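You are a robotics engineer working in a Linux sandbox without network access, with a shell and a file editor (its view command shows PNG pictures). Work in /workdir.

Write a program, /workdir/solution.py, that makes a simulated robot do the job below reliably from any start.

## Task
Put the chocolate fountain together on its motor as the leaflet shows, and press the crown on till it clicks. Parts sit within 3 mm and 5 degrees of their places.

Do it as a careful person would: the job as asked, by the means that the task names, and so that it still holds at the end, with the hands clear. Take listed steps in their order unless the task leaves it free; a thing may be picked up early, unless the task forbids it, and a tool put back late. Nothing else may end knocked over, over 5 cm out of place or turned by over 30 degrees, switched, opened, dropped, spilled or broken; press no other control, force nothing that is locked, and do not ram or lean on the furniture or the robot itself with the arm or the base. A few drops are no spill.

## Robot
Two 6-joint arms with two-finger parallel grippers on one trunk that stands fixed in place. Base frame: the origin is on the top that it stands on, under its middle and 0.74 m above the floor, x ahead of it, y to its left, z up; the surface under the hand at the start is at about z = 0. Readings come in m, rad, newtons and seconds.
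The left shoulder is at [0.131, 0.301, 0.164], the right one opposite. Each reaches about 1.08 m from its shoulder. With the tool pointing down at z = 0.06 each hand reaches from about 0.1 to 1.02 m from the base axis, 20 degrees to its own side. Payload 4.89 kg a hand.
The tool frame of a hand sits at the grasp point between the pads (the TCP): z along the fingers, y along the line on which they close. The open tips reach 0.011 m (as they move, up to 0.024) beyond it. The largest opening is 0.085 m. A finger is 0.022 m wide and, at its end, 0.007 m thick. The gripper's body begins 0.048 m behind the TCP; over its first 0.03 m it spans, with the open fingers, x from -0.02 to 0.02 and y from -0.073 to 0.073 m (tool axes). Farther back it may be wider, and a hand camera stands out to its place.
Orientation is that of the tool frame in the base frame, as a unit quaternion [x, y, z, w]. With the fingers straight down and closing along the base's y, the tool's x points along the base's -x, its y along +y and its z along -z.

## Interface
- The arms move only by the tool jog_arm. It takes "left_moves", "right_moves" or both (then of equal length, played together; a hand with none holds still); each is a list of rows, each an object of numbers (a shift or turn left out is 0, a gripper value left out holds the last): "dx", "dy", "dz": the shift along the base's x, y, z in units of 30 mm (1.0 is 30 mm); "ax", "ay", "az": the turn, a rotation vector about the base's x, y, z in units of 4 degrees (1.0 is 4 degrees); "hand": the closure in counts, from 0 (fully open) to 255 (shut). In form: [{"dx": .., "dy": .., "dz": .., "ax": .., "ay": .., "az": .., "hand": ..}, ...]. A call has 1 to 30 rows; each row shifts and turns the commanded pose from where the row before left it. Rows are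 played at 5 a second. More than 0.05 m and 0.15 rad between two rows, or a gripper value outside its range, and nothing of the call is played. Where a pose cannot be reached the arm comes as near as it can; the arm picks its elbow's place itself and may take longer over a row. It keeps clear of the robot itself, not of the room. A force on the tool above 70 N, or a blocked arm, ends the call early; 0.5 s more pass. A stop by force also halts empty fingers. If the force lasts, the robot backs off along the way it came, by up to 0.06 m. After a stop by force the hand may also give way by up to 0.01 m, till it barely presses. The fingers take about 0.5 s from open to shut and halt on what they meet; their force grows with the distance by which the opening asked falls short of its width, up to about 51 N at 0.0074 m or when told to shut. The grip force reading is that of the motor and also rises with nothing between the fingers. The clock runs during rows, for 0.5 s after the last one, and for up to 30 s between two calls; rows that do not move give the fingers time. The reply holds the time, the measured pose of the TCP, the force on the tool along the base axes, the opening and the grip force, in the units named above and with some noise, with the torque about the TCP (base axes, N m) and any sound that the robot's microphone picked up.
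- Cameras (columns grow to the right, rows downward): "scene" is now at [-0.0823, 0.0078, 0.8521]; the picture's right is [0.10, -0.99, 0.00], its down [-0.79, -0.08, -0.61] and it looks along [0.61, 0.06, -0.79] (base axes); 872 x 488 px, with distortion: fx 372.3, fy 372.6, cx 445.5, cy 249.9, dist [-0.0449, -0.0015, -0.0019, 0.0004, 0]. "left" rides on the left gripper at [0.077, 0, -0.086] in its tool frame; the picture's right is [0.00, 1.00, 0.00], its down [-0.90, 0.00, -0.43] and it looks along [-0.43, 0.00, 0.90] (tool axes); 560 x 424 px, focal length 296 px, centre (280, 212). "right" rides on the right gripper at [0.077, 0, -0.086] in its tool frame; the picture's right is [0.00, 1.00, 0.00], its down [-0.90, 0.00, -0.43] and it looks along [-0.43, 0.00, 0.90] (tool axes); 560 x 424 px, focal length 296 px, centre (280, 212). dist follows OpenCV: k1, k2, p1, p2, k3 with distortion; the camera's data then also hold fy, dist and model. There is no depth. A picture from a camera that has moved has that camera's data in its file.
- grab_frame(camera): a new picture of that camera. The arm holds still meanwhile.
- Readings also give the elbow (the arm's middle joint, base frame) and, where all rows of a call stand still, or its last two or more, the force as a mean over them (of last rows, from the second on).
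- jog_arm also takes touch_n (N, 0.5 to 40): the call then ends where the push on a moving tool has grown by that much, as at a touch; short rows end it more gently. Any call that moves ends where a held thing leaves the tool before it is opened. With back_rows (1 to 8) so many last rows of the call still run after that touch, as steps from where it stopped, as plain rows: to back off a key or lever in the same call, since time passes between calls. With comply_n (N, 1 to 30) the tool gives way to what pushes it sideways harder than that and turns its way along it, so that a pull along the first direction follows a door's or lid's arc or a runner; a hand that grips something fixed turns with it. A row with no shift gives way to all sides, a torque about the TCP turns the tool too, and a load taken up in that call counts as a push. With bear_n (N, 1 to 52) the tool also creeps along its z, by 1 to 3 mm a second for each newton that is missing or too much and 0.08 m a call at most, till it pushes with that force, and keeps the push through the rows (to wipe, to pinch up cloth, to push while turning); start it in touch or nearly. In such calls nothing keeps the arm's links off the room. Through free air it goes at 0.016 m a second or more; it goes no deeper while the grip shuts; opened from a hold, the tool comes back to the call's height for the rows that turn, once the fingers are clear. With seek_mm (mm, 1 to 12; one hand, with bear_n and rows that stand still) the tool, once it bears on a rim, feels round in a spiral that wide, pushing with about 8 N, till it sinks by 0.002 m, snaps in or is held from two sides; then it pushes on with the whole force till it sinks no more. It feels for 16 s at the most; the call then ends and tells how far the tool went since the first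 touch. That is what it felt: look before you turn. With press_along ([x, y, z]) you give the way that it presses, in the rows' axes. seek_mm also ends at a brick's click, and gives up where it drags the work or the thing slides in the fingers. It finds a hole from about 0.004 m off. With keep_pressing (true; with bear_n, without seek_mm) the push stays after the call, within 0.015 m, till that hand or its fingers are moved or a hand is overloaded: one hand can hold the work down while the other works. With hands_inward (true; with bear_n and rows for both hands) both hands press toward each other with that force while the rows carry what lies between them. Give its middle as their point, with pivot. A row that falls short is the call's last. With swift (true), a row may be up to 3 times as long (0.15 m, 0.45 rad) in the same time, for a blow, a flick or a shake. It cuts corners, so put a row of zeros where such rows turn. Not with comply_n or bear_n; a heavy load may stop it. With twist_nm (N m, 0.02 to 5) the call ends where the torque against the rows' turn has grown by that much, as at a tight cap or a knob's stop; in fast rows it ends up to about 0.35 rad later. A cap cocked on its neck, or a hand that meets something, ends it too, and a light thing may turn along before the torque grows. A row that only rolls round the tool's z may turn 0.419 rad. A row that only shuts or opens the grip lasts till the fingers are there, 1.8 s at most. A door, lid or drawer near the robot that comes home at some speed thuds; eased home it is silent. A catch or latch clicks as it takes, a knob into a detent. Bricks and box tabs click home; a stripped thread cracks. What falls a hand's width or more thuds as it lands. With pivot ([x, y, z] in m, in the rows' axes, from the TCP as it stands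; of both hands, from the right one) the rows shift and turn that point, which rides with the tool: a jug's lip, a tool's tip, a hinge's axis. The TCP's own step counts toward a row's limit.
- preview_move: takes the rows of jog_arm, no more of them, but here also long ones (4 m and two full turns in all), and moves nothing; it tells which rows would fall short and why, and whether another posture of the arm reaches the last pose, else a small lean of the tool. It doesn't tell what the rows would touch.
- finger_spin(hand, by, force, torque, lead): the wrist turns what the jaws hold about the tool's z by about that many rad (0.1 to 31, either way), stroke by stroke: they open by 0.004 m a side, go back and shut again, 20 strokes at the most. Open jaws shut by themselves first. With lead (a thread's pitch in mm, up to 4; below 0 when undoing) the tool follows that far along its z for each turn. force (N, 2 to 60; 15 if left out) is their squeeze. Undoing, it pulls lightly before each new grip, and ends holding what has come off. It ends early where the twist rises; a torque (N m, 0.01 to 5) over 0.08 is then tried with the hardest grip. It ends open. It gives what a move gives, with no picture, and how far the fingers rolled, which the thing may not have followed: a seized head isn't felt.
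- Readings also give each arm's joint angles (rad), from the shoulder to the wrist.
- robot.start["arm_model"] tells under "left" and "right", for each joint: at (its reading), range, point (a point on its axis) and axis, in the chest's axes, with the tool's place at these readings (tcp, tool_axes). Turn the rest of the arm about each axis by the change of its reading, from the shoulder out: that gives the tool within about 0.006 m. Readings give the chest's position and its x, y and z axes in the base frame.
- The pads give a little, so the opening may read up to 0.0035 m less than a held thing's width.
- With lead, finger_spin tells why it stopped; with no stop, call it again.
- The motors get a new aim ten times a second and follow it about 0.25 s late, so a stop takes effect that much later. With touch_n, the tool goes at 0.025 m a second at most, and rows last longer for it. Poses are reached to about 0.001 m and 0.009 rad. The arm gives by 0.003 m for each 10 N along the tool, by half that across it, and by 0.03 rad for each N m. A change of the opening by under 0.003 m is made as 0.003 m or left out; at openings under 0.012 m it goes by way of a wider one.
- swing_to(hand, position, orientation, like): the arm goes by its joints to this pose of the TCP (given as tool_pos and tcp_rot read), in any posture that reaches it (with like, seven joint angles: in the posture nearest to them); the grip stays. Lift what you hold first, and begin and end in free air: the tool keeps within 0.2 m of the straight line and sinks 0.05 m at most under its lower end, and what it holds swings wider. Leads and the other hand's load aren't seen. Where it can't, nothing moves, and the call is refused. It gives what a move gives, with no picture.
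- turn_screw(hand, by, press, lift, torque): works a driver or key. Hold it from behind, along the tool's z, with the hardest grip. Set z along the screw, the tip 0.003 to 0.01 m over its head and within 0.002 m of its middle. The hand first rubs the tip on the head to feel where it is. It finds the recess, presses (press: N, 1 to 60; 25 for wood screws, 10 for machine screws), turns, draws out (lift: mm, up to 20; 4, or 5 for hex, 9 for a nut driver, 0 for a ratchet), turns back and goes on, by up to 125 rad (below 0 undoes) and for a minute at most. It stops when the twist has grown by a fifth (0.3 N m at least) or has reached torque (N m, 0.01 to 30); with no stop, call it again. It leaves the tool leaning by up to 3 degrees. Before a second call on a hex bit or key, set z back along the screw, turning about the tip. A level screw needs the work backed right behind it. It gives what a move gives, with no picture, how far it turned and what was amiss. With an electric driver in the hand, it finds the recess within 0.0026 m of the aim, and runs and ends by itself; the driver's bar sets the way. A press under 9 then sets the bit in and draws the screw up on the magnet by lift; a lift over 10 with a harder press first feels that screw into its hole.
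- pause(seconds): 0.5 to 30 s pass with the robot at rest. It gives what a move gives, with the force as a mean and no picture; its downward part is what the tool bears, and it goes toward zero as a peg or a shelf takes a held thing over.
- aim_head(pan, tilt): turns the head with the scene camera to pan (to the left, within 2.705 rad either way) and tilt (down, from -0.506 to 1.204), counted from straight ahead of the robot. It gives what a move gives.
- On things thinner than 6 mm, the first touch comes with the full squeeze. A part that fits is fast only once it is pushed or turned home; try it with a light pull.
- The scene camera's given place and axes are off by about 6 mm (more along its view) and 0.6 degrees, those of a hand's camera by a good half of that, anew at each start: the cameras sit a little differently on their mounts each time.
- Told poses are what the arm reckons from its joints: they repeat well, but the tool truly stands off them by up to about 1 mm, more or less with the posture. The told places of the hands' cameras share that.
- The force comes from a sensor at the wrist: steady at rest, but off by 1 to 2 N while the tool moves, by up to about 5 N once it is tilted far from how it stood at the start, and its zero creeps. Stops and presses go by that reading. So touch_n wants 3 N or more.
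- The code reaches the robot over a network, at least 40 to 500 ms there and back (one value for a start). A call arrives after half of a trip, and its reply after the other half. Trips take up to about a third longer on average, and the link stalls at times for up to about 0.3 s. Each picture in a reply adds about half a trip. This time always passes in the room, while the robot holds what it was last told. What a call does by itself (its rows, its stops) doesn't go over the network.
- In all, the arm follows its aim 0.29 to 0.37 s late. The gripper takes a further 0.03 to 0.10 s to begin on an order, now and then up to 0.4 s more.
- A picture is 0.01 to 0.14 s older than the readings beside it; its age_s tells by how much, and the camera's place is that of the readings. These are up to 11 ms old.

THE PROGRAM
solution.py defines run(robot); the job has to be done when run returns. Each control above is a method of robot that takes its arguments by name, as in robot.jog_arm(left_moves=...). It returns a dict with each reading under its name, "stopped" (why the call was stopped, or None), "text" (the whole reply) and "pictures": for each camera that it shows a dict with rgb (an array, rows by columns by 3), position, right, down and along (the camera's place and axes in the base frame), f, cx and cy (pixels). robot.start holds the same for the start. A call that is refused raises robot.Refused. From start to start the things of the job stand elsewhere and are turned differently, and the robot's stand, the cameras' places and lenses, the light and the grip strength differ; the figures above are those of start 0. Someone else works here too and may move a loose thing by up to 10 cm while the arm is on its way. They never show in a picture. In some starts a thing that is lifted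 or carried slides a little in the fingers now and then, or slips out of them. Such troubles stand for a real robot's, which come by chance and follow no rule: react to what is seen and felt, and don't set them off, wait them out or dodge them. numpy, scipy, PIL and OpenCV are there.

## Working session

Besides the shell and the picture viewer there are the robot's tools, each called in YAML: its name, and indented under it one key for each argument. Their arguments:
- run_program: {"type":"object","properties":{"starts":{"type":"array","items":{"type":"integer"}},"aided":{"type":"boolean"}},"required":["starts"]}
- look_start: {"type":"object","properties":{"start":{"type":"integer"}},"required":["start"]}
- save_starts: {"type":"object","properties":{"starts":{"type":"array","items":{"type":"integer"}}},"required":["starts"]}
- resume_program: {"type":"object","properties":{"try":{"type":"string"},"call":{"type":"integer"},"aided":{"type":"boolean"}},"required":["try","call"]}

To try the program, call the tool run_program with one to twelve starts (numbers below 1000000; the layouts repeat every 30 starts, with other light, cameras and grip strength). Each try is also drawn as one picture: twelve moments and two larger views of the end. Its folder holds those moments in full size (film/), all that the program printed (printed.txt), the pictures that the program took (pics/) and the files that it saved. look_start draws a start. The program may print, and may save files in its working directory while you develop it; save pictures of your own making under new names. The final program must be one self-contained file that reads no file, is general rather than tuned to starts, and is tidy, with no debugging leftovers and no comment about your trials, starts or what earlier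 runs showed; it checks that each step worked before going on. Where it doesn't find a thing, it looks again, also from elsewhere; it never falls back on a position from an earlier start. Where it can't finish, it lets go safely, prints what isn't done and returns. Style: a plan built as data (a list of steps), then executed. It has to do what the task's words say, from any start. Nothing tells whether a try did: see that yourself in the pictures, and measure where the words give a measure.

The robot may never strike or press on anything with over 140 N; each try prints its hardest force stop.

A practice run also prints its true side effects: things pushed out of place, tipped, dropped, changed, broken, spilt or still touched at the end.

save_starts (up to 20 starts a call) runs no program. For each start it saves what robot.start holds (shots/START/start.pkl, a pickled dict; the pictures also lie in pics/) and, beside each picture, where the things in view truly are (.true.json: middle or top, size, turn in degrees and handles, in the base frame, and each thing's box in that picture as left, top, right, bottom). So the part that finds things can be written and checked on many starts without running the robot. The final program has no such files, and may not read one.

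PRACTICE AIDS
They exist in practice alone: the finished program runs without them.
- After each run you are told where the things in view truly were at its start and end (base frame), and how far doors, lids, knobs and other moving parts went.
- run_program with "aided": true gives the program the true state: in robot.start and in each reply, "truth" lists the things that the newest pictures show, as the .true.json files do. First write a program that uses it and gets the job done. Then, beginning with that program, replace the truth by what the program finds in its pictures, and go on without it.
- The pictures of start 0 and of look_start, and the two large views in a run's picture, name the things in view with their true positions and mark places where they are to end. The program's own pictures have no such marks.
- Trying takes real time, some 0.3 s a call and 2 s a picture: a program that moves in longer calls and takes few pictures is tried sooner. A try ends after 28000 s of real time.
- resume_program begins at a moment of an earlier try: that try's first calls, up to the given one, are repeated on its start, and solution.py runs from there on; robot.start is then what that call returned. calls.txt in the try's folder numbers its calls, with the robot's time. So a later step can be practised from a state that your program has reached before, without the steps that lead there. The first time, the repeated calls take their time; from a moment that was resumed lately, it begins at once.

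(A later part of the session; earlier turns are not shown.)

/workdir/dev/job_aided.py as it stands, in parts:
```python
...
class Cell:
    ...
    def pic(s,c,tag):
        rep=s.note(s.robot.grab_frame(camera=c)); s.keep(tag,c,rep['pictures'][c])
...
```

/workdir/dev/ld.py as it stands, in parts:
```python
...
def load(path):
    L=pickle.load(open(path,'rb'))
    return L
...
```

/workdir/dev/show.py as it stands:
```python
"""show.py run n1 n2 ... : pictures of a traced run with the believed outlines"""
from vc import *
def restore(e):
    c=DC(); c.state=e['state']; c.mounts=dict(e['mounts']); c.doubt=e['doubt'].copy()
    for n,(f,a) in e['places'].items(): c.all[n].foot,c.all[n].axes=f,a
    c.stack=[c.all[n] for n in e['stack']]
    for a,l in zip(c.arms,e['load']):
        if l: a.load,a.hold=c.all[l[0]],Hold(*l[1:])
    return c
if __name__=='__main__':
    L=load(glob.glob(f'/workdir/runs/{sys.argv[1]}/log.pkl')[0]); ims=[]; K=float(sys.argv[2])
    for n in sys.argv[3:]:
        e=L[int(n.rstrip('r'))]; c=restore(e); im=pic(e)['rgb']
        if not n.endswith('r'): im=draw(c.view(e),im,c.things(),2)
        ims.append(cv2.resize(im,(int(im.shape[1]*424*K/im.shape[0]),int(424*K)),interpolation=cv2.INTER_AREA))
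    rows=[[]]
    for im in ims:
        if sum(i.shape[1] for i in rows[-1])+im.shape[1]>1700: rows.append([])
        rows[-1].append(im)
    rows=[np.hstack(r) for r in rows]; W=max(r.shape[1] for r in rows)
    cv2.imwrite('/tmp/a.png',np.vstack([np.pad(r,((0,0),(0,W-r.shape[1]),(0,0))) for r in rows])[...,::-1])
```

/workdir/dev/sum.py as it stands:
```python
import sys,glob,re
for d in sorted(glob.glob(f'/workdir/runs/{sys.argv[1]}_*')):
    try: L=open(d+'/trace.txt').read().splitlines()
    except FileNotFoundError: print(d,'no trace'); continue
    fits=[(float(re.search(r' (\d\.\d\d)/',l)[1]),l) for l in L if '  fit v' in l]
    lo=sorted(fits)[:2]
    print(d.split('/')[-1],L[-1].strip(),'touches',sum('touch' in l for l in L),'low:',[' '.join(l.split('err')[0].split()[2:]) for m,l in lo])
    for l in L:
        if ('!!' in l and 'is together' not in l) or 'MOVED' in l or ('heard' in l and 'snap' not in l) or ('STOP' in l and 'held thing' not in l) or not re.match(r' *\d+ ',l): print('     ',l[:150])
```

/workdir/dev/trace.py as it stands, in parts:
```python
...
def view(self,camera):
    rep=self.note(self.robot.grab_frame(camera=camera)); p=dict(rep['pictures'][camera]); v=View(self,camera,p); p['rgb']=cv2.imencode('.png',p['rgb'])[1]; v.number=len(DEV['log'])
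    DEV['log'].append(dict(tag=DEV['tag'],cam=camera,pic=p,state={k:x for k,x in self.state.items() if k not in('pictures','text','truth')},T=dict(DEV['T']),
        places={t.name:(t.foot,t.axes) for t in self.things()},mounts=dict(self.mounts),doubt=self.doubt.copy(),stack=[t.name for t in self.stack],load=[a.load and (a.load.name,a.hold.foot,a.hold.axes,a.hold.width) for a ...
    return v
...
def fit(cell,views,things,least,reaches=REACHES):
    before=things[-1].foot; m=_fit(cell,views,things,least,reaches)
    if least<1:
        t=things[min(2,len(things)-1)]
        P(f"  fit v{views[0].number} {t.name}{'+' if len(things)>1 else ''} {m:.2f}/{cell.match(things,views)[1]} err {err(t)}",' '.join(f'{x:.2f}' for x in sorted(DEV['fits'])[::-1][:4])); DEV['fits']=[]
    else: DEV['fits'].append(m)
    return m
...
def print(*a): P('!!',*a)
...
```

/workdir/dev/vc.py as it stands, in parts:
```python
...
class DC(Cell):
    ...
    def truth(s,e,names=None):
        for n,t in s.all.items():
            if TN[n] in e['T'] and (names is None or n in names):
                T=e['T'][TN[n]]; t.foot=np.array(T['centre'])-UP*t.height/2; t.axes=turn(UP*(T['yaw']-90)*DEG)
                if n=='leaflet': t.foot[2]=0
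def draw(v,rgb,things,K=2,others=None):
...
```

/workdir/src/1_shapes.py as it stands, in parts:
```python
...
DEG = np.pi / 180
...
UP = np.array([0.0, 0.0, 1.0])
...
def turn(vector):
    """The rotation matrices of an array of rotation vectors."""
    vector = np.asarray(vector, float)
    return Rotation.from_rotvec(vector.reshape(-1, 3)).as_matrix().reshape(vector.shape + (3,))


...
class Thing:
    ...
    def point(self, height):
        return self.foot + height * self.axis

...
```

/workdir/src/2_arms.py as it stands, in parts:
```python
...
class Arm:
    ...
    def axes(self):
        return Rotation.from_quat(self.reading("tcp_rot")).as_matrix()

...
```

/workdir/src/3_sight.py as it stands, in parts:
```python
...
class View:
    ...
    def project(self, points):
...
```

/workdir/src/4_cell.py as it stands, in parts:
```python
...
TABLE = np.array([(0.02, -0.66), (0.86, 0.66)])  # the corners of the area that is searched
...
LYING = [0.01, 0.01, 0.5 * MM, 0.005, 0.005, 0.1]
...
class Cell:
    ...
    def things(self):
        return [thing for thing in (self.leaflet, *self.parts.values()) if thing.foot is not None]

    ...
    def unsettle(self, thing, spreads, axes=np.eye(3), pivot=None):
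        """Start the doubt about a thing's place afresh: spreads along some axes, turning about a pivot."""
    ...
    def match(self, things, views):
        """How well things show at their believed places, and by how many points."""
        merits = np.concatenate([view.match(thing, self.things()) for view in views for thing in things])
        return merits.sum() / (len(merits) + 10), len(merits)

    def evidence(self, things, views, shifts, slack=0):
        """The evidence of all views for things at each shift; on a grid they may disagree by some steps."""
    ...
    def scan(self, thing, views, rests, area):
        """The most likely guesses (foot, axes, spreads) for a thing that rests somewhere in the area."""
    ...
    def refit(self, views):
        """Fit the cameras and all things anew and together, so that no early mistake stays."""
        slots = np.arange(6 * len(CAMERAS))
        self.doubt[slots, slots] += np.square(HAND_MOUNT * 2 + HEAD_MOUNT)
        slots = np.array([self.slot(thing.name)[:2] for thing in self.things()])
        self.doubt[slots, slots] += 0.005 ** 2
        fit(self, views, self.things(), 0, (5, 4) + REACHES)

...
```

```bash
cd /workdir; python dev/sum.py 015; cat runs/015_start50/trace.txt | cut -c1-130
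```

```text
015_start44 405 END cpu 99 66 pictures touches 8 low: ['v64 medium tier 0.41/129', 'v0 auger 0.46/349']
015_start46 508 END cpu 293 79 pictures touches 8 low: ['v15 basin 0.12/965', 'v77 medium tier 0.40/132']
        141   MOVED fountain basin [0.485, -0.2, 0.028] [0.534, -0.152, 0.028] 0
        141 !! Trouble in the step 'put the basin on the motor': the basin is not where it was
015_start50 829 END cpu 168 112 pictures touches 8 low: ['v94 medium tier 0.29/140', 'v76 medium tier 0.30/139']
        543 !! Trouble in the step 'look the fountain over and take the hands clear': the medium tier is not where it was
        579 !! Trouble in the step 'look the fountain over and take the hands clear': the medium tier is not where it was
        615 !! Trouble in the step 'look the fountain over and take the hands clear': the medium tier is not where it was
        652 !! Trouble in the step 'look the fountain over and take the hands clear': the medium tier is not where it was
        689 !! Trouble in the step 'look the fountain over and take the hands clear': the medium tier is not where it was
        727 !! Trouble in the step 'look the fountain over and take the hands clear': the medium tier is not where it was
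        766 !! Trouble in the step 'look the fountain over and take the hands clear': the medium tier is not where it was
        802 !! Trouble in the step 'look the fountain over and take the hands clear': the medium tier is not where it was
        829 !! Not done: look the fountain over and take the hands clear
015_start54 415 END cpu 104 66 pictures touches 8 low: ['v64 medium tier 0.33/122', 'v45 tower+ 0.41/234']
    0 == find all things cpu 0
   30   fit v0 motor 0.62/2167 err [ 0.5  0.2 -0. ] tilt 0.0/0 0.62 0.62 0.27 0.21
   30   fit v0 basin 0.62/1901 err [ 0.3 -0.3  0.1] tilt 0.0/0 0.62 0.62 0.23 0.18
   30   fit v0 stand 0.69/360 err [-0.1 -0.8  0.1] tilt 0.0/0 0.69 0.32 0.21 0.20
   30   fit v0 large tier 0.62/919 err [ 2.6 -0.6 -0. ] tilt 0.0/0 0.62 0.62 0.62 0.62
   30   fit v0 large tier+ 0.62/5361 err [ 2.7 -0.6  0. ] tilt 0.0/0 
   30   fit v0 leaflet 0.77/901 err [-0.4  1.4  0.1] tilt 0.2/0 0.77 0.46 0.43 0.41
   30   fit v0 medium tier 0.57/597 err [ 1.4 -1.5 -0.1] tilt 0.0/0 0.57 0.57 0.57 0.57
   30   fit v0 small tier 0.61/727 err [ 2.  -0.1  0. ] tilt 0.0/0 0.61 0.26 0.21 0.20
   30   fit v0 tower 0.56/920 err [ 0.6 -1.4  0. ] tilt 0.0/0 0.56 0.24 0.23 0.21
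   30   fit v0 crown 0.63/438 err [ 2.2 -0.4 -0.1] tilt 0.0/0 0.63 0.33 0.21 0.19
   30   fit v0 auger 0.37/384 err [-0.8 -0.8  0.2] tilt 0.0/0 0.37
   30   fit v0 basin+ 0.62/9303 err [ 0.2  0.7 -0. ] tilt 0.0/0 
   30 == put the basin on the motor cpu 85
   72   fit v7 motor 0.63/813 err [ 0.8 -0.2 -0.4] tilt 0.0/0 
   72   grasp right basin [10.  0.  0.] axis [  0.  -0. 100.]
   75   fit v8 basin 0.65/906 err [ 0.4 -0.2 -0.1] tilt 0.0/0 
   79   fit v9 basin 0.72/1056 err [ 0.5 -0.3 -0.2] tilt 0.0/0 
   82   fit v10 basin 0.71/999 err [ 0.2 -0.3 -0.4] tilt 0.0/0 
   92   fit v12 leaflet 0.75/387 err [-0.   2.   1.7] tilt 0.5/0 
   92   fit v11 basin 0.66/985 err [ 0.2  0.5 -0.2] tilt 0.2/0 0.66 0.64
   92   fit v11 motor 0.56/129 err [ 0.7  0.1 -0.4] tilt 0.0/0 
   97   fit v13 basin 0.68/985 err [ 0.1  0.2 -0.3] tilt 0.4/0 0.68 0.68
  107   touch [-0.5 -0.1  0. ] [ 0.3 -0.1 -1.3]
  111   fit v14 basin+ 0.70/934 err [ 0.5 -0.2 -0.3] tilt 0.0/0 
  111   fit v14 basin 0.70/925 err [ 0.5 -0.2 -0.3] tilt 0.0/0 
  111 == put the tower on the basin cpu 88
  115   fit v15 basin+ 0.58/545 err [ 0.2 -0.1 -0.2] tilt 0.0/0 
  115   grasp right tower [ 10.  -0. -25.] axis [ -0.   0. 100.]
  118   fit v16 tower 0.58/377 err [ 0.8 -0.6  0.1] tilt 0.0/0 
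  122   fit v17 tower 0.54/456 err [ 0.8 -0.6  0. ] tilt 0.0/0 
  126   fit v18 tower 0.59/546 err [ 0.9 -0.5 -0.2] tilt 0.0/0 
  136   fit v20 leaflet 0.75/387 err [-0.2  2.   1.9] tilt 0.5/0 
  136   fit v19 tower 0.63/485 err [ 1.1  0.6 -0.1] tilt 0.2/0 0.63 0.63
  136   fit v19 basin+ 0.61/800 err [ 0.   0.5 -0.3] tilt 0.1/0 
  141   fit v21 tower 0.62/485 err [1.  0.4 0.3] tilt 0.1/0 0.62 0.62
  141   fit v21 basin+ 0.62/497 err [ 0.   0.6 -0.3] tilt 0.1/0 
  151   touch [0.6 0.3 0. ] [1.  1.3 0.5]
  155   fit v22 tower+ 0.60/897 err [ 0.6 -0.  -0.3] tilt 0.0/0 
  155   fit v22 tower 0.55/356 err [ 0.6 -0.  -0.4] tilt 0.0/0 
  155 == put the auger on the tower cpu 90
  160   fit v23 tower+ 0.53/301 err [ 0.4  0.4 -0.3] tilt 0.0/0 
  160   grasp right auger [  1.5  -0.  -29.9] axis [  0.1   0.1 100. ]
  164   fit v24 auger 0.37/263 err [-0.2 -0.2  0.1] tilt 0.0/0 
  168   fit v25 auger 0.36/323 err [0.3 0.1 0.3] tilt 0.0/0 
  171   fit v26 auger 0.41/391 err [0.3 0.3 0.4] tilt 0.1/0 
  183   fit v28 leaflet 0.75/387 err [-0.2  2.   2.2] tilt 0.5/0 
  183   fit v27 auger 0.45/399 err [-0.4  0.4  0.4] tilt 0.6/0 0.46 0.45
  183   fit v27 tower+ 0.53/691 err [ 0.1  0.3 -0.3] tilt 0.0/0 
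  189   fit v29 auger 0.45/404 err [-0.9  0.2  0.5] tilt 0.2/1 0.45 0.44
  189   fit v29 tower+ 0.54/263 err [ 0.   0.3 -0.3] tilt 0.0/0 
  211   touch [0.5 0.3 1.1] [0.8 2.4 0.3]
  215   fit v30 tower+ 0.58/774 err [-0.4 -0.  -0. ] tilt 0.1/0 
  215   fit v30 auger 0.45/45 err [-1.6 -2.2  0.4] tilt 0.1/0 
  215 == put the large tier on the tower cpu 93
  227   fit v31 tower+ 0.62/673 err [ 1.4  1.4 -0.2] tilt 0.1/0 
  227   grasp left large tier [10.  0. 60.] axis [  0.1  -0.  100. ]
  240   fit v32 large tier 0.70/530 err [ 2.4  0.  -0.4] tilt 0.0/0 
  244   fit v33 large tier 0.71/573 err [ 2.  -0.1 -0.8] tilt 0.0/0 
  247   fit v34 large tier 0.74/491 err [ 2.2  0.2 -1.1] tilt 0.0/0 
  269   fit v36 leaflet 0.51/389 err [-0.4  2.2  1.9] tilt 0.4/0 
  269   fit v35 large tier 0.71/436 err [ 1.2  1.3 -1.2] tilt 0.4/0 0.71 0.71
  269   fit v35 tower+ 0.56/494 err [ 0.8  1.5 -0.2] tilt 0.1/0 
  284   fit v37 large tier 0.63/265 err [ 1.2  1.3 -1.2] tilt 0.3/0 0.63 0.63
  284   fit v37 tower+ 0.59/357 err [ 0.8  1.3 -0.6] tilt 0.1/0 
  300   touch [-0.1  0.4 -0.4] [-1.5 -1.8  1.4]
  304   fit v38 tower+ 0.66/1074 err [ 2.1  1.  -1.1] tilt 0.2/0 
  304   fit v38 large tier 0.62/387 err [ 1.6  0.2 -0.8] tilt 0.1/0 
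  304 == put the medium tier on the tower cpu 109
  318   fit v39 tower+ 0.63/689 err [ 1.6  0.1 -0.8] tilt 0.1/0 
  318   grasp right medium tier [-80.  -0.  60.] axis [  0.  -0. 100.]
  322   fit v40 medium tier 0.63/396 err [ 0.8 -0.9 -0.3] tilt 0.0/0 
  326   fit v41 medium tier 0.58/485 err [ 0.8 -0.9 -0.3] tilt 0.0/0 
  329   fit v42 medium tier 0.61/446 err [ 0.7 -0.7 -0.2] tilt 0.0/0 
  339   fit v44 leaflet 0.53/389 err [-0.3  2.   1.8] tilt 0.4/0 
  339   fit v43 medium tier 0.60/329 err [-0.6 -0.5 -0.9] tilt 0.5/0 0.60 0.60
  339   fit v43 tower+ 0.57/528 err [ 0.4 -0.3 -0.8] tilt 0.2/0 
  352   fit v45 medium tier 0.61/260 err [-0.1 -0.6 -0.1] tilt 0.6/1 0.61 0.61
  352   fit v45 tower+ 0.44/224 err [ 0.5 -0.3 -0.6] tilt 0.2/0 
  368   touch [ 0.2 -0.1  0.7] [-0.2  3.4  0.8]
  372   fit v46 tower+ 0.65/913 err [ 1.1 -0.3 -0.5] tilt 0.2/0 
  372   fit v46 medium tier 0.58/346 err [-0.  -0.7 -0.7] tilt 0.0/0 
  372 == put the small tier on the tower cpu 113
  385   fit v47 tower+ 0.66/707 err [ 2.   1.4 -0.6] tilt 0.2/0 
  385   grasp left small tier [-50.   0.  60.] axis [ -0.   0. 100.]
  391   fit v48 small tier 0.73/329 err [ 1.6 -0.8 -0.2] tilt 0.0/0 
  395   fit v49 small tier 0.72/407 err [ 1.6 -0.8 -0.4] tilt 0.0/0 
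  398   fit v50 small tier 0.73/454 err [ 1.6 -0.6 -0.5] tilt 0.0/0 
  410   fit v52 leaflet 0.53/389 err [-0.1  1.5  1.7] tilt 0.4/0 
  410   fit v51 small tier 0.66/292 err [ 1.1  0.2 -0.3] tilt 0.2/0 0.66 0.65
  410   fit v51 tower+ 0.54/554 err [ 1.1  1.5 -0.4] tilt 0.2/0 
  421   fit v53 small tier 0.64/293 err [ 0.6  1.1 -0.4] tilt 0.4/0 0.64 0.64
  421   fit v53 tower+ 0.47/108 err [ 1.2  1.4 -0.4] tilt 0.2/0 
  432   touch [-0.  -0.1 -0.3] [-1.8 -1.4  1.4]
  437   fit v54 tower+ 0.66/819 err [ 1.7  1.  -0.5] tilt 0.2/0 
  437   fit v54 small tier 0.57/285 err [ 1.2  0.8 -0.6] tilt 0.0/0 
  437 == put the crown on the tower cpu 117
  444   fit v55 tower+ 0.66/852 err [ 2.2  0.7 -0.4] tilt 0.2/0 
  444   grasp left crown [20. -0. 45.] axis [ -0.   0. 100.]
  460   fit v56 crown 0.69/267 err [ 2.3  0.7 -0.4] tilt 0.0/0 
  463   fit v57 crown 0.70/302 err [ 2.3  1.1 -0.8] tilt 0.0/0 
  467   fit v58 crown 0.68/378 err [ 2.5  1.1 -1. ] tilt 0.0/0 
  493   fit v60 leaflet 0.56/354 err [0.1 1.3 1.5] tilt 0.4/0 
  493   fit v59 crown 0.72/357 err [ 1.  -0.3 -1.1] tilt 0.2/0 0.72 0.72
  493   fit v59 tower+ 0.51/771 err [ 1.4  0.7 -0.2] tilt 0.2/0 
  500   fit v61 crown 0.69/356 err [ 1.5 -0.4 -1.7] tilt 0.5/0 0.70 0.69
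  500   fit v61 tower+ 0.50/354 err [ 1.3  0.8 -0.2] tilt 0.2/0 
  510   touch [-0.1 -0.2 -1.1] [-0.2 -0.4  1.2]
  514   fit v62 tower+ 0.65/922 err [ 1.5  0.9 -0.1] tilt 0.2/0 
  514   fit v62 crown 0.70/251 err [ 1.3  0.1 -0.7] tilt 0.1/0 
  514 == press the crown on till it clicks cpu 134
  518   fit v63 tower+ 0.69/986 err [2.5 0.  0.1] tilt 0.2/0 
  526   touch [-0.6  0.3  6.3] [ 0.5 -0.5  1.1]
  534   heard snap
  537 == look the fountain over and take the hands clear cpu 135
  543   fit v64 tower+ 0.61/1342 err [1.4 0.1 0. ] tilt 0.2/0 
  543   fit v64 crown 0.60/283 err [ 1.4 -0.1 -0. ] tilt 0.1/0 
  543   fit v64 small tier 0.42/226 err [ 1.9 -0.1 -0.1] tilt 0.1/0 
  543   fit v64 medium tier 0.31/137 err [ 1.3 -0.6 -0.4] tilt 0.0/0 
  543 !! Trouble in the step 'look the fountain over and take the hands clear': the medium tier is not where it was
  543 == find all things cpu 136
  570   fit v66 medium tier 0.57/430 err [ 2.  -0.1  0.1] tilt 0.0/0 0.57 0.57 0.56 0.26
  570 == put the medium tier on the tower cpu 139
  570 == put the small tier on the tower cpu 139
  570 == put the crown on the tower cpu 139
  570 == look the fountain over and take the hands clear cpu 139
  579   fit v70 tower+ 0.61/1346 err [ 1.3  0.4 -0. ] tilt 0.2/0 
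  579   fit v70 crown 0.61/283 err [ 1.3  0.2 -0.3] tilt 0.1/0 
  579   fit v70 small tier 0.42/225 err [ 1.8  0.1 -0.1] tilt 0.1/0 
  579   fit v70 medium tier 0.31/136 err [ 1.3 -0.5  0. ] tilt 0.0/0 
  579 !! Trouble in the step 'look the fountain over and take the hands clear': the medium tier is not where it was
  579 == find all things cpu 140
  606   fit v72 medium tier 0.57/431 err [ 1.9 -0.1 -0. ] tilt 0.0/0 0.57 0.57 0.57 0.26
  606 == put the medium tier on the tower cpu 143
  606 == put the small tier on the tower cpu 143
  606 == put the crown on the tower cpu 143
  606 == look the fountain over and take the hands clear cpu 143
  615   fit v76 tower+ 0.61/1347 err [ 1.3  0.6 -0. ] tilt 0.2/0 
  615   fit v76 crown 0.61/284 err [ 1.4  0.4 -0.4] tilt 0.1/0 
  615   fit v76 small tier 0.42/225 err [ 1.9  0.3 -0. ] tilt 0.1/0 
  615   fit v76 medium tier 0.30/139 err [ 1.4 -0.3 -0.1] tilt 0.0/0 
  615 !! Trouble in the step 'look the fountain over and take the hands clear': the medium tier is not where it was
  615 == find all things cpu 143
  642   fit v78 medium tier 0.57/432 err [ 1.9  0.  -0.1] tilt 0.0/0 0.57 0.57 0.57 0.27
  642 == put the medium tier on the tower cpu 146
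  642 == put the small tier on the tower cpu 146
  642 == put the crown on the tower cpu 146
  642 == look the fountain over and take the hands clear cpu 146
  652   fit v82 tower+ 0.61/1343 err [ 1.3  0.6 -0.1] tilt 0.2/0 
  652   fit v82 crown 0.62/284 err [ 1.4  0.5 -0.6] tilt 0.1/0 
  652   fit v82 small tier 0.41/226 err [ 1.9  0.3 -0.1] tilt 0.1/0 
  652   fit v82 medium tier 0.31/135 err [ 1.3 -0.2 -0.2] tilt 0.0/0 
  652 !! Trouble in the step 'look the fountain over and take the hands clear': the medium tier is not where it was
  652 == find all things cpu 147
  678   fit v84 medium tier 0.56/434 err [ 1.8 -0.1 -0.1] tilt 0.0/0 0.56 0.56 0.56 0.31
  678 == put the medium tier on the tower cpu 150
  678 == put the small tier on the tower cpu 150
  678 == put the crown on the tower cpu 150
  678 == look the fountain over and take the hands clear cpu 150
  689   fit v88 tower+ 0.61/1344 err [ 1.3  0.7 -0.1] tilt 0.2/0 
  689   fit v88 crown 0.61/284 err [ 1.3  0.6 -0.7] tilt 0.2/0 
  689   fit v88 small tier 0.44/226 err [ 1.9  0.4 -0.1] tilt 0.1/0 
  689   fit v88 medium tier 0.30/135 err [ 1.3 -0.1 -0.2] tilt 0.0/0 
  689 !! Trouble in the step 'look the fountain over and take the hands clear': the medium tier is not where it was
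  689 == find all things cpu 151
  716   fit v90 medium tier 0.57/431 err [ 2.1 -0.  -0.1] tilt 0.0/0 0.57 0.57 0.57 0.26
  716 == put the medium tier on the tower cpu 154
  716 == put the small tier on the tower cpu 154
  716 == put the crown on the tower cpu 154
  716 == look the fountain over and take the hands clear cpu 154
  727   fit v94 tower+ 0.61/1348 err [ 1.4  0.8 -0.1] tilt 0.2/0 
  727   fit v94 crown 0.62/284 err [ 1.5  0.7 -0.8] tilt 0.2/0 
  727   fit v94 small tier 0.44/226 err [ 2.   0.5 -0. ] tilt 0.1/0 
  727   fit v94 medium tier 0.29/140 err [ 1.5 -0.1 -0.1] tilt 0.0/0 
  727 !! Trouble in the step 'look the fountain over and take the hands clear': the medium tier is not where it was
  727 == find all things cpu 155
  754   fit v96 medium tier 0.56/434 err [ 1.9 -0.  -0.2] tilt 0.0/0 0.56 0.56 0.56 0.26
  754 == put the medium tier on the tower cpu 159
  754 == put the small tier on the tower cpu 159
  754 == put the crown on the tower cpu 159
  754 == look the fountain over and take the hands clear cpu 159
  766   fit v100 tower+ 0.62/1344 err [ 1.3  0.8 -0.1] tilt 0.2/0 
  766   fit v100 crown 0.64/283 err [ 1.3  0.7 -0.8] tilt 0.2/0 
  766   fit v100 small tier 0.43/225 err [1.9 0.5 0.1] tilt 0.1/0 
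  766   fit v100 medium tier 0.30/134 err [ 1.4 -0.1 -0.1] tilt 0.0/0 
  766 !! Trouble in the step 'look the fountain over and take the hands clear': the medium tier is not where it was
  766 == find all things cpu 160
  792   fit v102 medium tier 0.58/430 err [ 1.9  0.1 -0.2] tilt 0.0/0 0.58 0.58 0.58 0.27
  792 == put the medium tier on the tower cpu 163
  792 == put the small tier on the tower cpu 163
  792 == put the crown on the tower cpu 163
  792 == look the fountain over and take the hands clear cpu 163
  802   fit v106 tower+ 0.61/1345 err [ 1.6  0.9 -0. ] tilt 0.2/0 
  802   fit v106 crown 0.62/279 err [ 1.6  0.8 -0.9] tilt 0.2/0 
  802   fit v106 small tier 0.42/227 err [2.2 0.6 0.1] tilt 0.2/0 
  802   fit v106 medium tier 0.30/135 err [ 1.7 -0.  -0.1] tilt 0.0/0 
  802 !! Trouble in the step 'look the fountain over and take the hands clear': the medium tier is not where it was
  802 == find all things cpu 164
  829   fit v108 medium tier 0.57/424 err [ 2.  -0.  -0.1] tilt 0.0/0 0.57 0.57 0.57 0.30
  829 == put the medium tier on the tower cpu 168
  829 == put the small tier on the tower cpu 168
  829 == put the crown on the tower cpu 168
  829 !! Not done: look the fountain over and take the hands clear
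  829 END cpu 168 112 pictures
```

```bash
cd /workdir/dev; python - <<'E'
from show import *
L=load('/workdir/runs/015_start50/log.pkl'); e=L[64]; c=restore(e); im=pic(e)['rgb']; v=c.view(e)
d=draw(v,im,c.things(),4); r=cv2.resize(im,None,fx=4,fy=4,interpolation=cv2.INTER_CUBIC)
p=np.int32(v.project(c.parts['tower'].point(.07))*4); print(p, e['cam'], c.arms[0].pose, c.arms[1].pose)
sl=np.s_[max(p[1]-420,0):p[1]+420,max(p[0]-400,0):p[0]+400]
cv2.imwrite('/tmp/a.png',np.hstack([r[sl],d[sl]])[...,::-1])
E
```

```text
[1106  601] left [ 0.52 -0.06  0.35 -1.05  0.    0.44] [ 0.3  -0.68  0.58  0.01  0.    0.  ]
```

View /tmp/a.png

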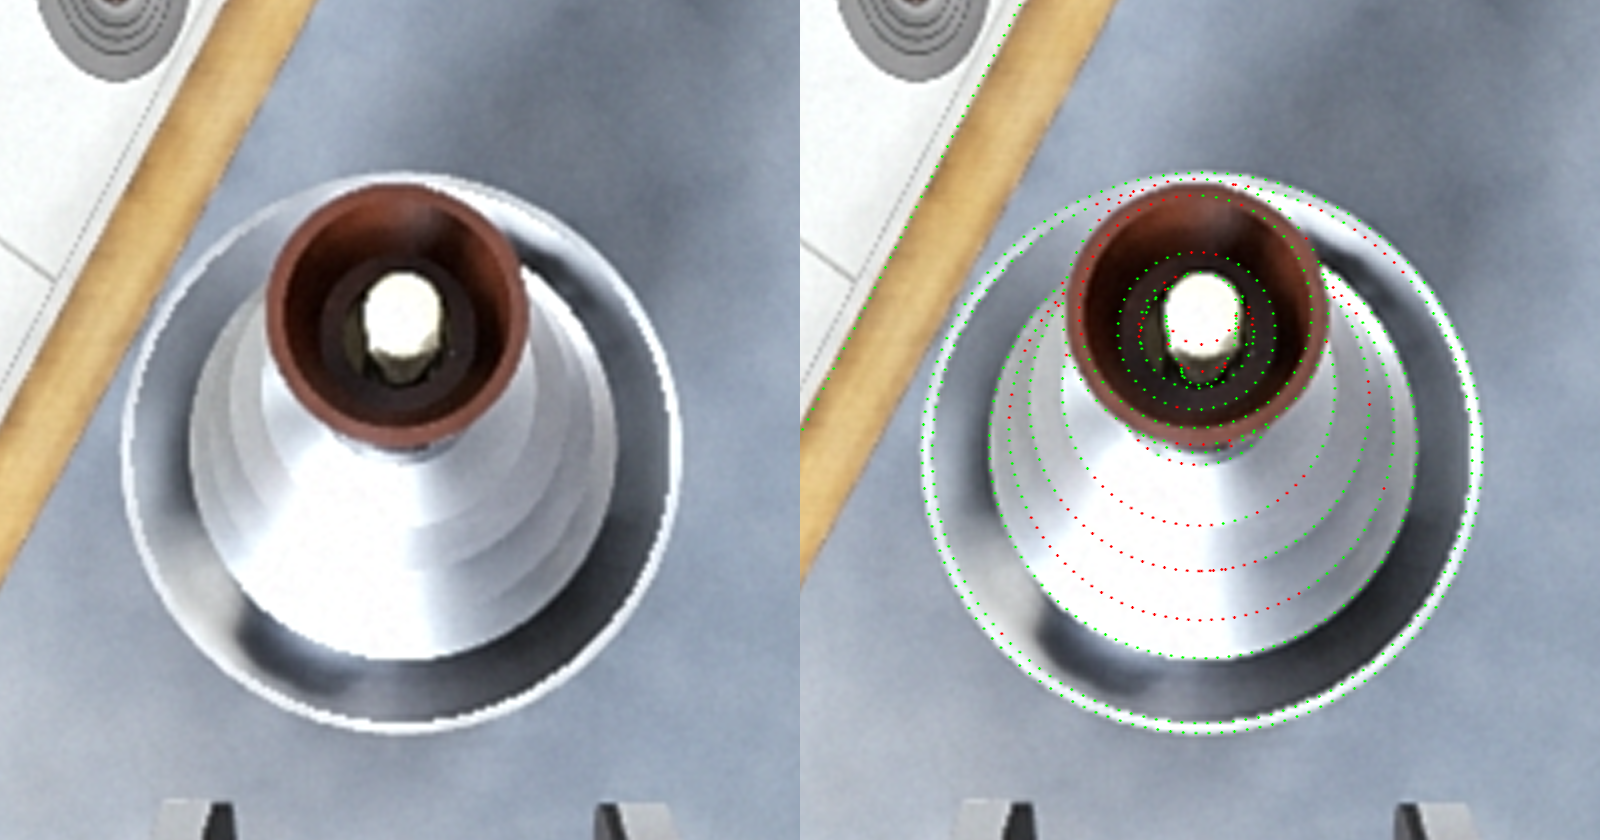

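```bash
cd /workdir; grep -n "==\|!!" runs/015_start46/trace.txt | cut -c1-130; sed -n 1,32p runs/015_start46/trace.txt | cut -c1-140
```

```text
1:    0 == find all things cpu 0
14:   95 == put the basin on the motor cpu 268
20:  141 !! Trouble in the step 'put the basin on the motor': the basin is not where it was
21:  147 == find all things cpu 269
23:  166 == put the basin on the motor cpu 272
36:  204 == put the tower on the basin cpu 274
50:  245 == put the auger on the tower cpu 276
64:  296 == put the large tier on the tower cpu 279
78:  344 == put the medium tier on the tower cpu 282
92:  397 == put the small tier on the tower cpu 286
106:  441 == put the crown on the tower cpu 288
120:  483 == press the crown on till it clicks cpu 291
125:  501 == look the fountain over and take the hands clear cpu 291
133:  508 !! The fountain is together and its crown has clicked.
    0 == find all things cpu 0
   25   fit v0 motor 0.48/2260 err [-3.   2.1 -0. ] tilt 0.0/0 0.48 0.33 0.28 0.20
   25   fit v0 basin 0.45/1814 err [-0.5 -1.4  0.1] tilt 0.0/0 0.45 0.24 0.19 0.19
   25   fit v0 stand 0.56/237 err [ 1.3 -2.1  0.1] tilt 0.0/0 0.56 0.56 0.32 0.28
   25   fit v0 large tier 0.63/955 err [1.3 0.8 0.1] tilt 0.0/0 0.63 0.63 0.24 0.23
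   25   fit v0 large tier+ 0.64/5327 err [0.8 0.  0.1] tilt 0.0/0 
   25   fit v0 medium tier 0.63/894 err [ 0.9 -0.   0.2] tilt 0.0/0 0.63 0.63 0.63 0.63
   25   fit v0 small tier 0.62/585 err [ 0.6  0.4 -0. ] tilt 0.0/0 0.62 0.33 0.32 0.25
   25   fit v0 tower 0.61/1009 err [ 0.4 -0.2  0. ] tilt 0.0/0 0.61 0.26 0.25 0.23
   25   fit v0 crown 0.66/482 err [ 1.2 -0.1 -0.1] tilt 0.0/0 0.66 0.40 0.39 0.29
   25   fit v0 auger 0.42/225 err [-1.   0.4  0.1] tilt 0.0/0 0.42
   95   fit v3 leaflet 0.51/2423 err [12.9 -0.5 -0.1] tilt 1.0/0 0.51 0.50 0.46 0.45
   95   fit v3 basin+ 0.51/15036 err [-1.1  1.3 -0.3] tilt 0.0/0 
   95 == put the basin on the motor cpu 268
  136   fit v13 motor 0.72/871 err [ 0.6 -0.5 -0.3] tilt 0.0/0 
  136   grasp right basin [-10.  -0. -15.] axis [ -0.   0. 100.]
  138   fit v14 basin 0.79/1021 err [ 0.5 -1.  -0.4] tilt 0.0/0 
  141   MOVED fountain basin [0.485, -0.2, 0.028] [0.534, -0.152, 0.028] 0
  141   fit v15 basin 0.12/965 err [-20.5 -15.   -0.4] tilt 0.0/0 
  141 !! Trouble in the step 'put the basin on the motor': the basin is not where it was
  147 == find all things cpu 269
  166   fit v16 basin 0.68/2189 err [0.4 0.4 0. ] tilt 0.0/0 0.68 0.68 0.28 0.24
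  166 == put the basin on the motor cpu 272
  174   fit v20 motor 0.69/805 err [ 1.1 -0.4 -0.5] tilt 0.0/0 
  174   grasp left basin [-40.   0.   0.] axis [  0.  -0. 100.]
  176   fit v21 basin 0.78/901 err [ 0.8 -0.1 -0.1] tilt 0.0/0 
  179   fit v22 basin 0.79/1046 err [ 1.1 -0.4 -0.2] tilt 0.0/0 
  182   fit v23 basin 0.77/976 err [ 0.8 -0.5 -0.3] tilt 0.0/0 
  189   fit v25 leaflet 0.71/369 err [4.1 1.5 0.8] tilt 1.8/0 
  189   fit v24 basin 0.78/960 err [ 1.2 -0.5 -0.6] tilt 0.3/0 0.78 0.78
  189   fit v24 motor 0.52/135 err [ 2.3 -0.3 -0.2] tilt 0.0/0 
  192   fit v26 basin 0.78/959 err [ 1.5 -0.5 -0.6] tilt 0.3/0 0.78 0.78
```

```bash
cd /workdir/dev; python - <<'E'
from show import *
L=load('/workdir/runs/015_start46/log.pkl'); print([(i,e['cam']) for i,e in enumerate(L[:15])])
c=restore(L[13]); ims=[]
for i in (0,1,2,3,4,5,6,7,9):
    e=L[i]; c.truth(L[13],['leaflet']); im=pic(e)['rgb']; v=c.view(e); print(i,c.match([c.leaflet],[v]))
    d=draw(v,im,[c.leaflet],2,c.things()); ims.append(cv2.resize(d,(int(d.shape[1]*400/d.shape[0]),400),interpolation=cv2.INTER_AREA))
rows=[ims[:3],ims[3:6],ims[6:]]; rows=[np.hstack(r) for r in rows]; W=max(r.shape[1] for r in rows)
cv2.imwrite('/tmp/a.png',np.vstack([np.pad(r,((0,0),(0,W-r.shape[1]),(0,0))) for r in rows])[...,::-1])
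print(L[13]['T']['fountain leaflet'])
E
```

```text
[(0, 'left'), (1, 'right'), (2, 'scene'), (3, 'left'), (4, 'left'), (5, 'right'), (6, 'right'), (7, 'scene'), (8, 'scene'), (9, 'scene'), (10, 'scene'), (11, 'scene'), (12, 'scene'), (13, 'right'), (14, 'right')]
0 (np.float64(0.0), 0)
1 (np.float64(0.0), 0)
2 (np.float64(0.3673418692435398), 365)
3 (np.float64(0.0), 0)
4 (np.float64(0.48106725259100824), 34)
5 (np.float64(0.336092942115339), 60)
6 (np.float64(0.23111758335561122), 81)
7 (np.float64(0.3995978725504008), 366)
9 (np.float64(0.3525962904261246), 371)
{'name': 'fountain leaflet', 'centre': [0.214, -0.105, 0.133], 'size': [0.42, 0.193, 0.265], 'yaw': 85.0, 'tilt': 0, 'foot_top_z': [0.0, 0.265]}
```

View /tmp/a.png

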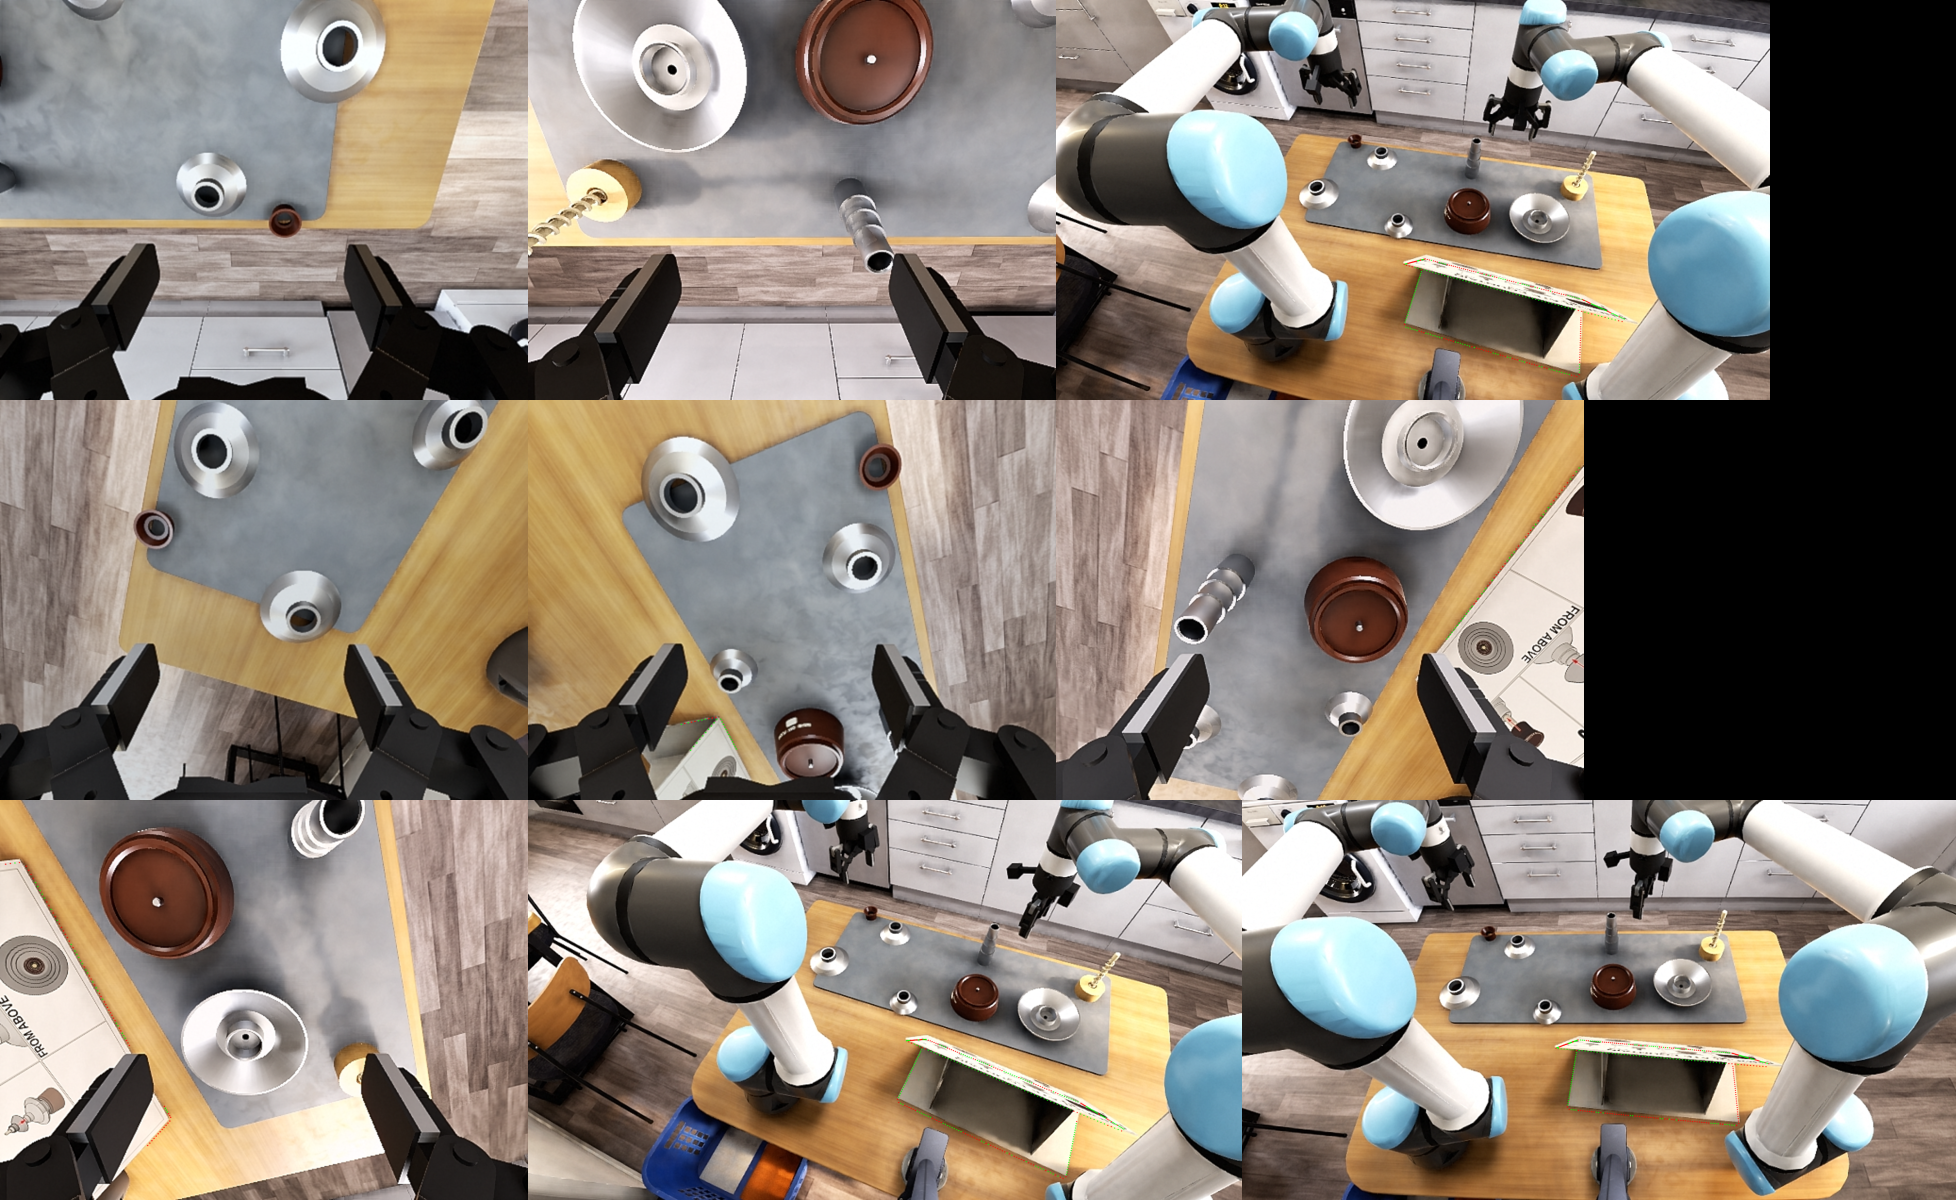

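```bash
cd /workdir/dev; cat > t11.py <<'E'
from show import *
L=load(sys.argv[1]+'/log.pkl'); 
k=next(i for i,e in enumerate(L) if e['tag']!=L[0]['tag'])
c=restore(L[k]); c.leaflet.foot=None; views=[c.view(e) for e in L[:7]]
c.refit(views)
c.truth(L[k],['leaflet']); T=c.leaflet.foot.copy(),c.leaflet.axes.copy()
def show(tag,m): print(tag,round(m,2),(c.leaflet.foot-T[0])*1e3,Rotation.from_matrix(c.leaflet.axes@T[1].T).as_rotvec()/DEG,[round(c.match([c.leaflet],[v])[0],2) for v in views])
c.unsettle(c.leaflet,LYING); show('truth',c.match([c.leaflet],views)[0]); d=c.doubt.copy(); mo=dict(c.mounts)
pl=[(t.foot,t.axes) for t in c.things()]
m=fit(c,views,[c.leaflet],0); show('fit',m)
im=draw(views[2],pic(L[2])['rgb'],[c.leaflet],4,c.things()); p=np.int32(views[2].project(c.leaflet.point(.1))*4)
cv2.imwrite('/tmp/a.png',im[max(p[1]-400,0):p[1]+400,max(p[0]-700,0):p[0]+700,::-1])
c.doubt,c.mounts=d,mo
for t,(f,a) in zip(c.things(),pl): t.foot,t.axes=f,a
for v in views: v.wobble=np.zeros(6)
c.leaflet.foot=None
rests = [(turn(heading * DEG * UP), 0.0, LYING) for heading in range(0, 360, 4)]
t=time.time(); g=c.scan(c.leaflet,views,rests,TABLE*[.7,.85]); print(time.time()-t)
for f,a,s in g:
    c.leaflet.foot,c.leaflet.axes=f,a; show('guess',c.evidence([c.leaflet],views,np.zeros((1,3)))[0])
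    c.unsettle(c.leaflet,s); m=fit(c,views,[c.leaflet],1); show('   ->',m)
E
python t11.py /workdir/runs/015_start46
```

```text
truth 0.4 [0. 0. 0.] [0. 0. 0.] [np.float64(0.0), np.float64(0.0), np.float64(0.4), np.float64(0.0), np.float64(0.47), np.float64(0.31), np.float64(0.29)]
fit 0.79 [-0.59  1.37  1.4 ] [-0.2  -0.72 -0.26] [np.float64(0.0), np.float64(0.0), np.float64(0.75), np.float64(0.0), np.float64(0.56), np.float64(0.81), np.float64(0.81)]
55.67517685890198
guess 0.34 [1. 1. 0.] [0. 0. 1.] [np.float64(0.0), np.float64(0.0), np.float64(0.46), np.float64(0.0), np.float64(0.47), np.float64(0.3), np.float64(0.43)]
   -> 0.79 [1. 1. 0.] [0. 0. 1.] [np.float64(0.0), np.float64(0.0), np.float64(0.46), np.float64(0.0), np.float64(0.47), np.float64(0.3), np.float64(0.43)]
guess 0.24 [ 58. 436.   0.] [0. 0. 5.] [np.float64(0.0), np.float64(0.0), np.float64(0.31), np.float64(0.17), np.float64(0.16), np.float64(0.1), np.float64(0.01)]
   -> 0.51 [ 58. 436.   0.] [0. 0. 5.] [np.float64(0.0), np.float64(0.0), np.float64(0.31), np.float64(0.17), np.float64(0.16), np.float64(0.1), np.float64(0.01)]
guess 0.26 [-2. -5.  0.] [ 0.  0. -3.] [np.float64(0.0), np.float64(0.0), np.float64(0.39), np.float64(0.0), np.float64(0.2), np.float64(0.3), np.float64(0.38)]
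   -> 0.48 [-2. -5.  0.] [ 0.  0. -3.] [np.float64(0.0), np.float64(0.0), np.float64(0.39), np.float64(0.0), np.float64(0.2), np.float64(0.3), np.float64(0.38)]
guess 0.23 [58. 40.  0.] [0. 0. 5.] [np.float64(0.0), np.float64(0.0), np.float64(0.19), np.float64(0.01), np.float64(0.18), np.float64(0.11), np.float64(0.15)]
   -> 0.49 [58. 40.  0.] [0. 0. 5.] [np.float64(0.0), np.float64(0.0), np.float64(0.19), np.float64(0.01), np.float64(0.18), np.float64(0.11), np.float64(0.15)]
guess 0.2 [ 58. 162.   0.] [0. 0. 5.] [np.float64(0.0), np.float64(0.0), np.float64(0.24), np.float64(0.03), np.float64(0.22), np.float64(0.12), np.float64(0.1)]
   -> 0.46 [ 58. 162.   0.] [0. 0. 5.] [np.float64(0.0), np.float64(0.0), np.float64(0.24), np.float64(0.03), np.float64(0.22), np.float64(0.12), np.float64(0.1)]
guess 0.24 [ -5. -73.   0.] [0. 0. 1.] [np.float64(0.0), np.float64(0.0), np.float64(0.37), np.float64(0.0), np.float64(0.11), np.float64(0.34), np.float64(0.2)]
   -> 0.6 [ -5. -73.   0.] [0. 0. 1.] [np.float64(0.0), np.float64(0.0), np.float64(0.37), np.float64(0.0), np.float64(0.11), np.float64(0.34), np.float64(0.2)]
```

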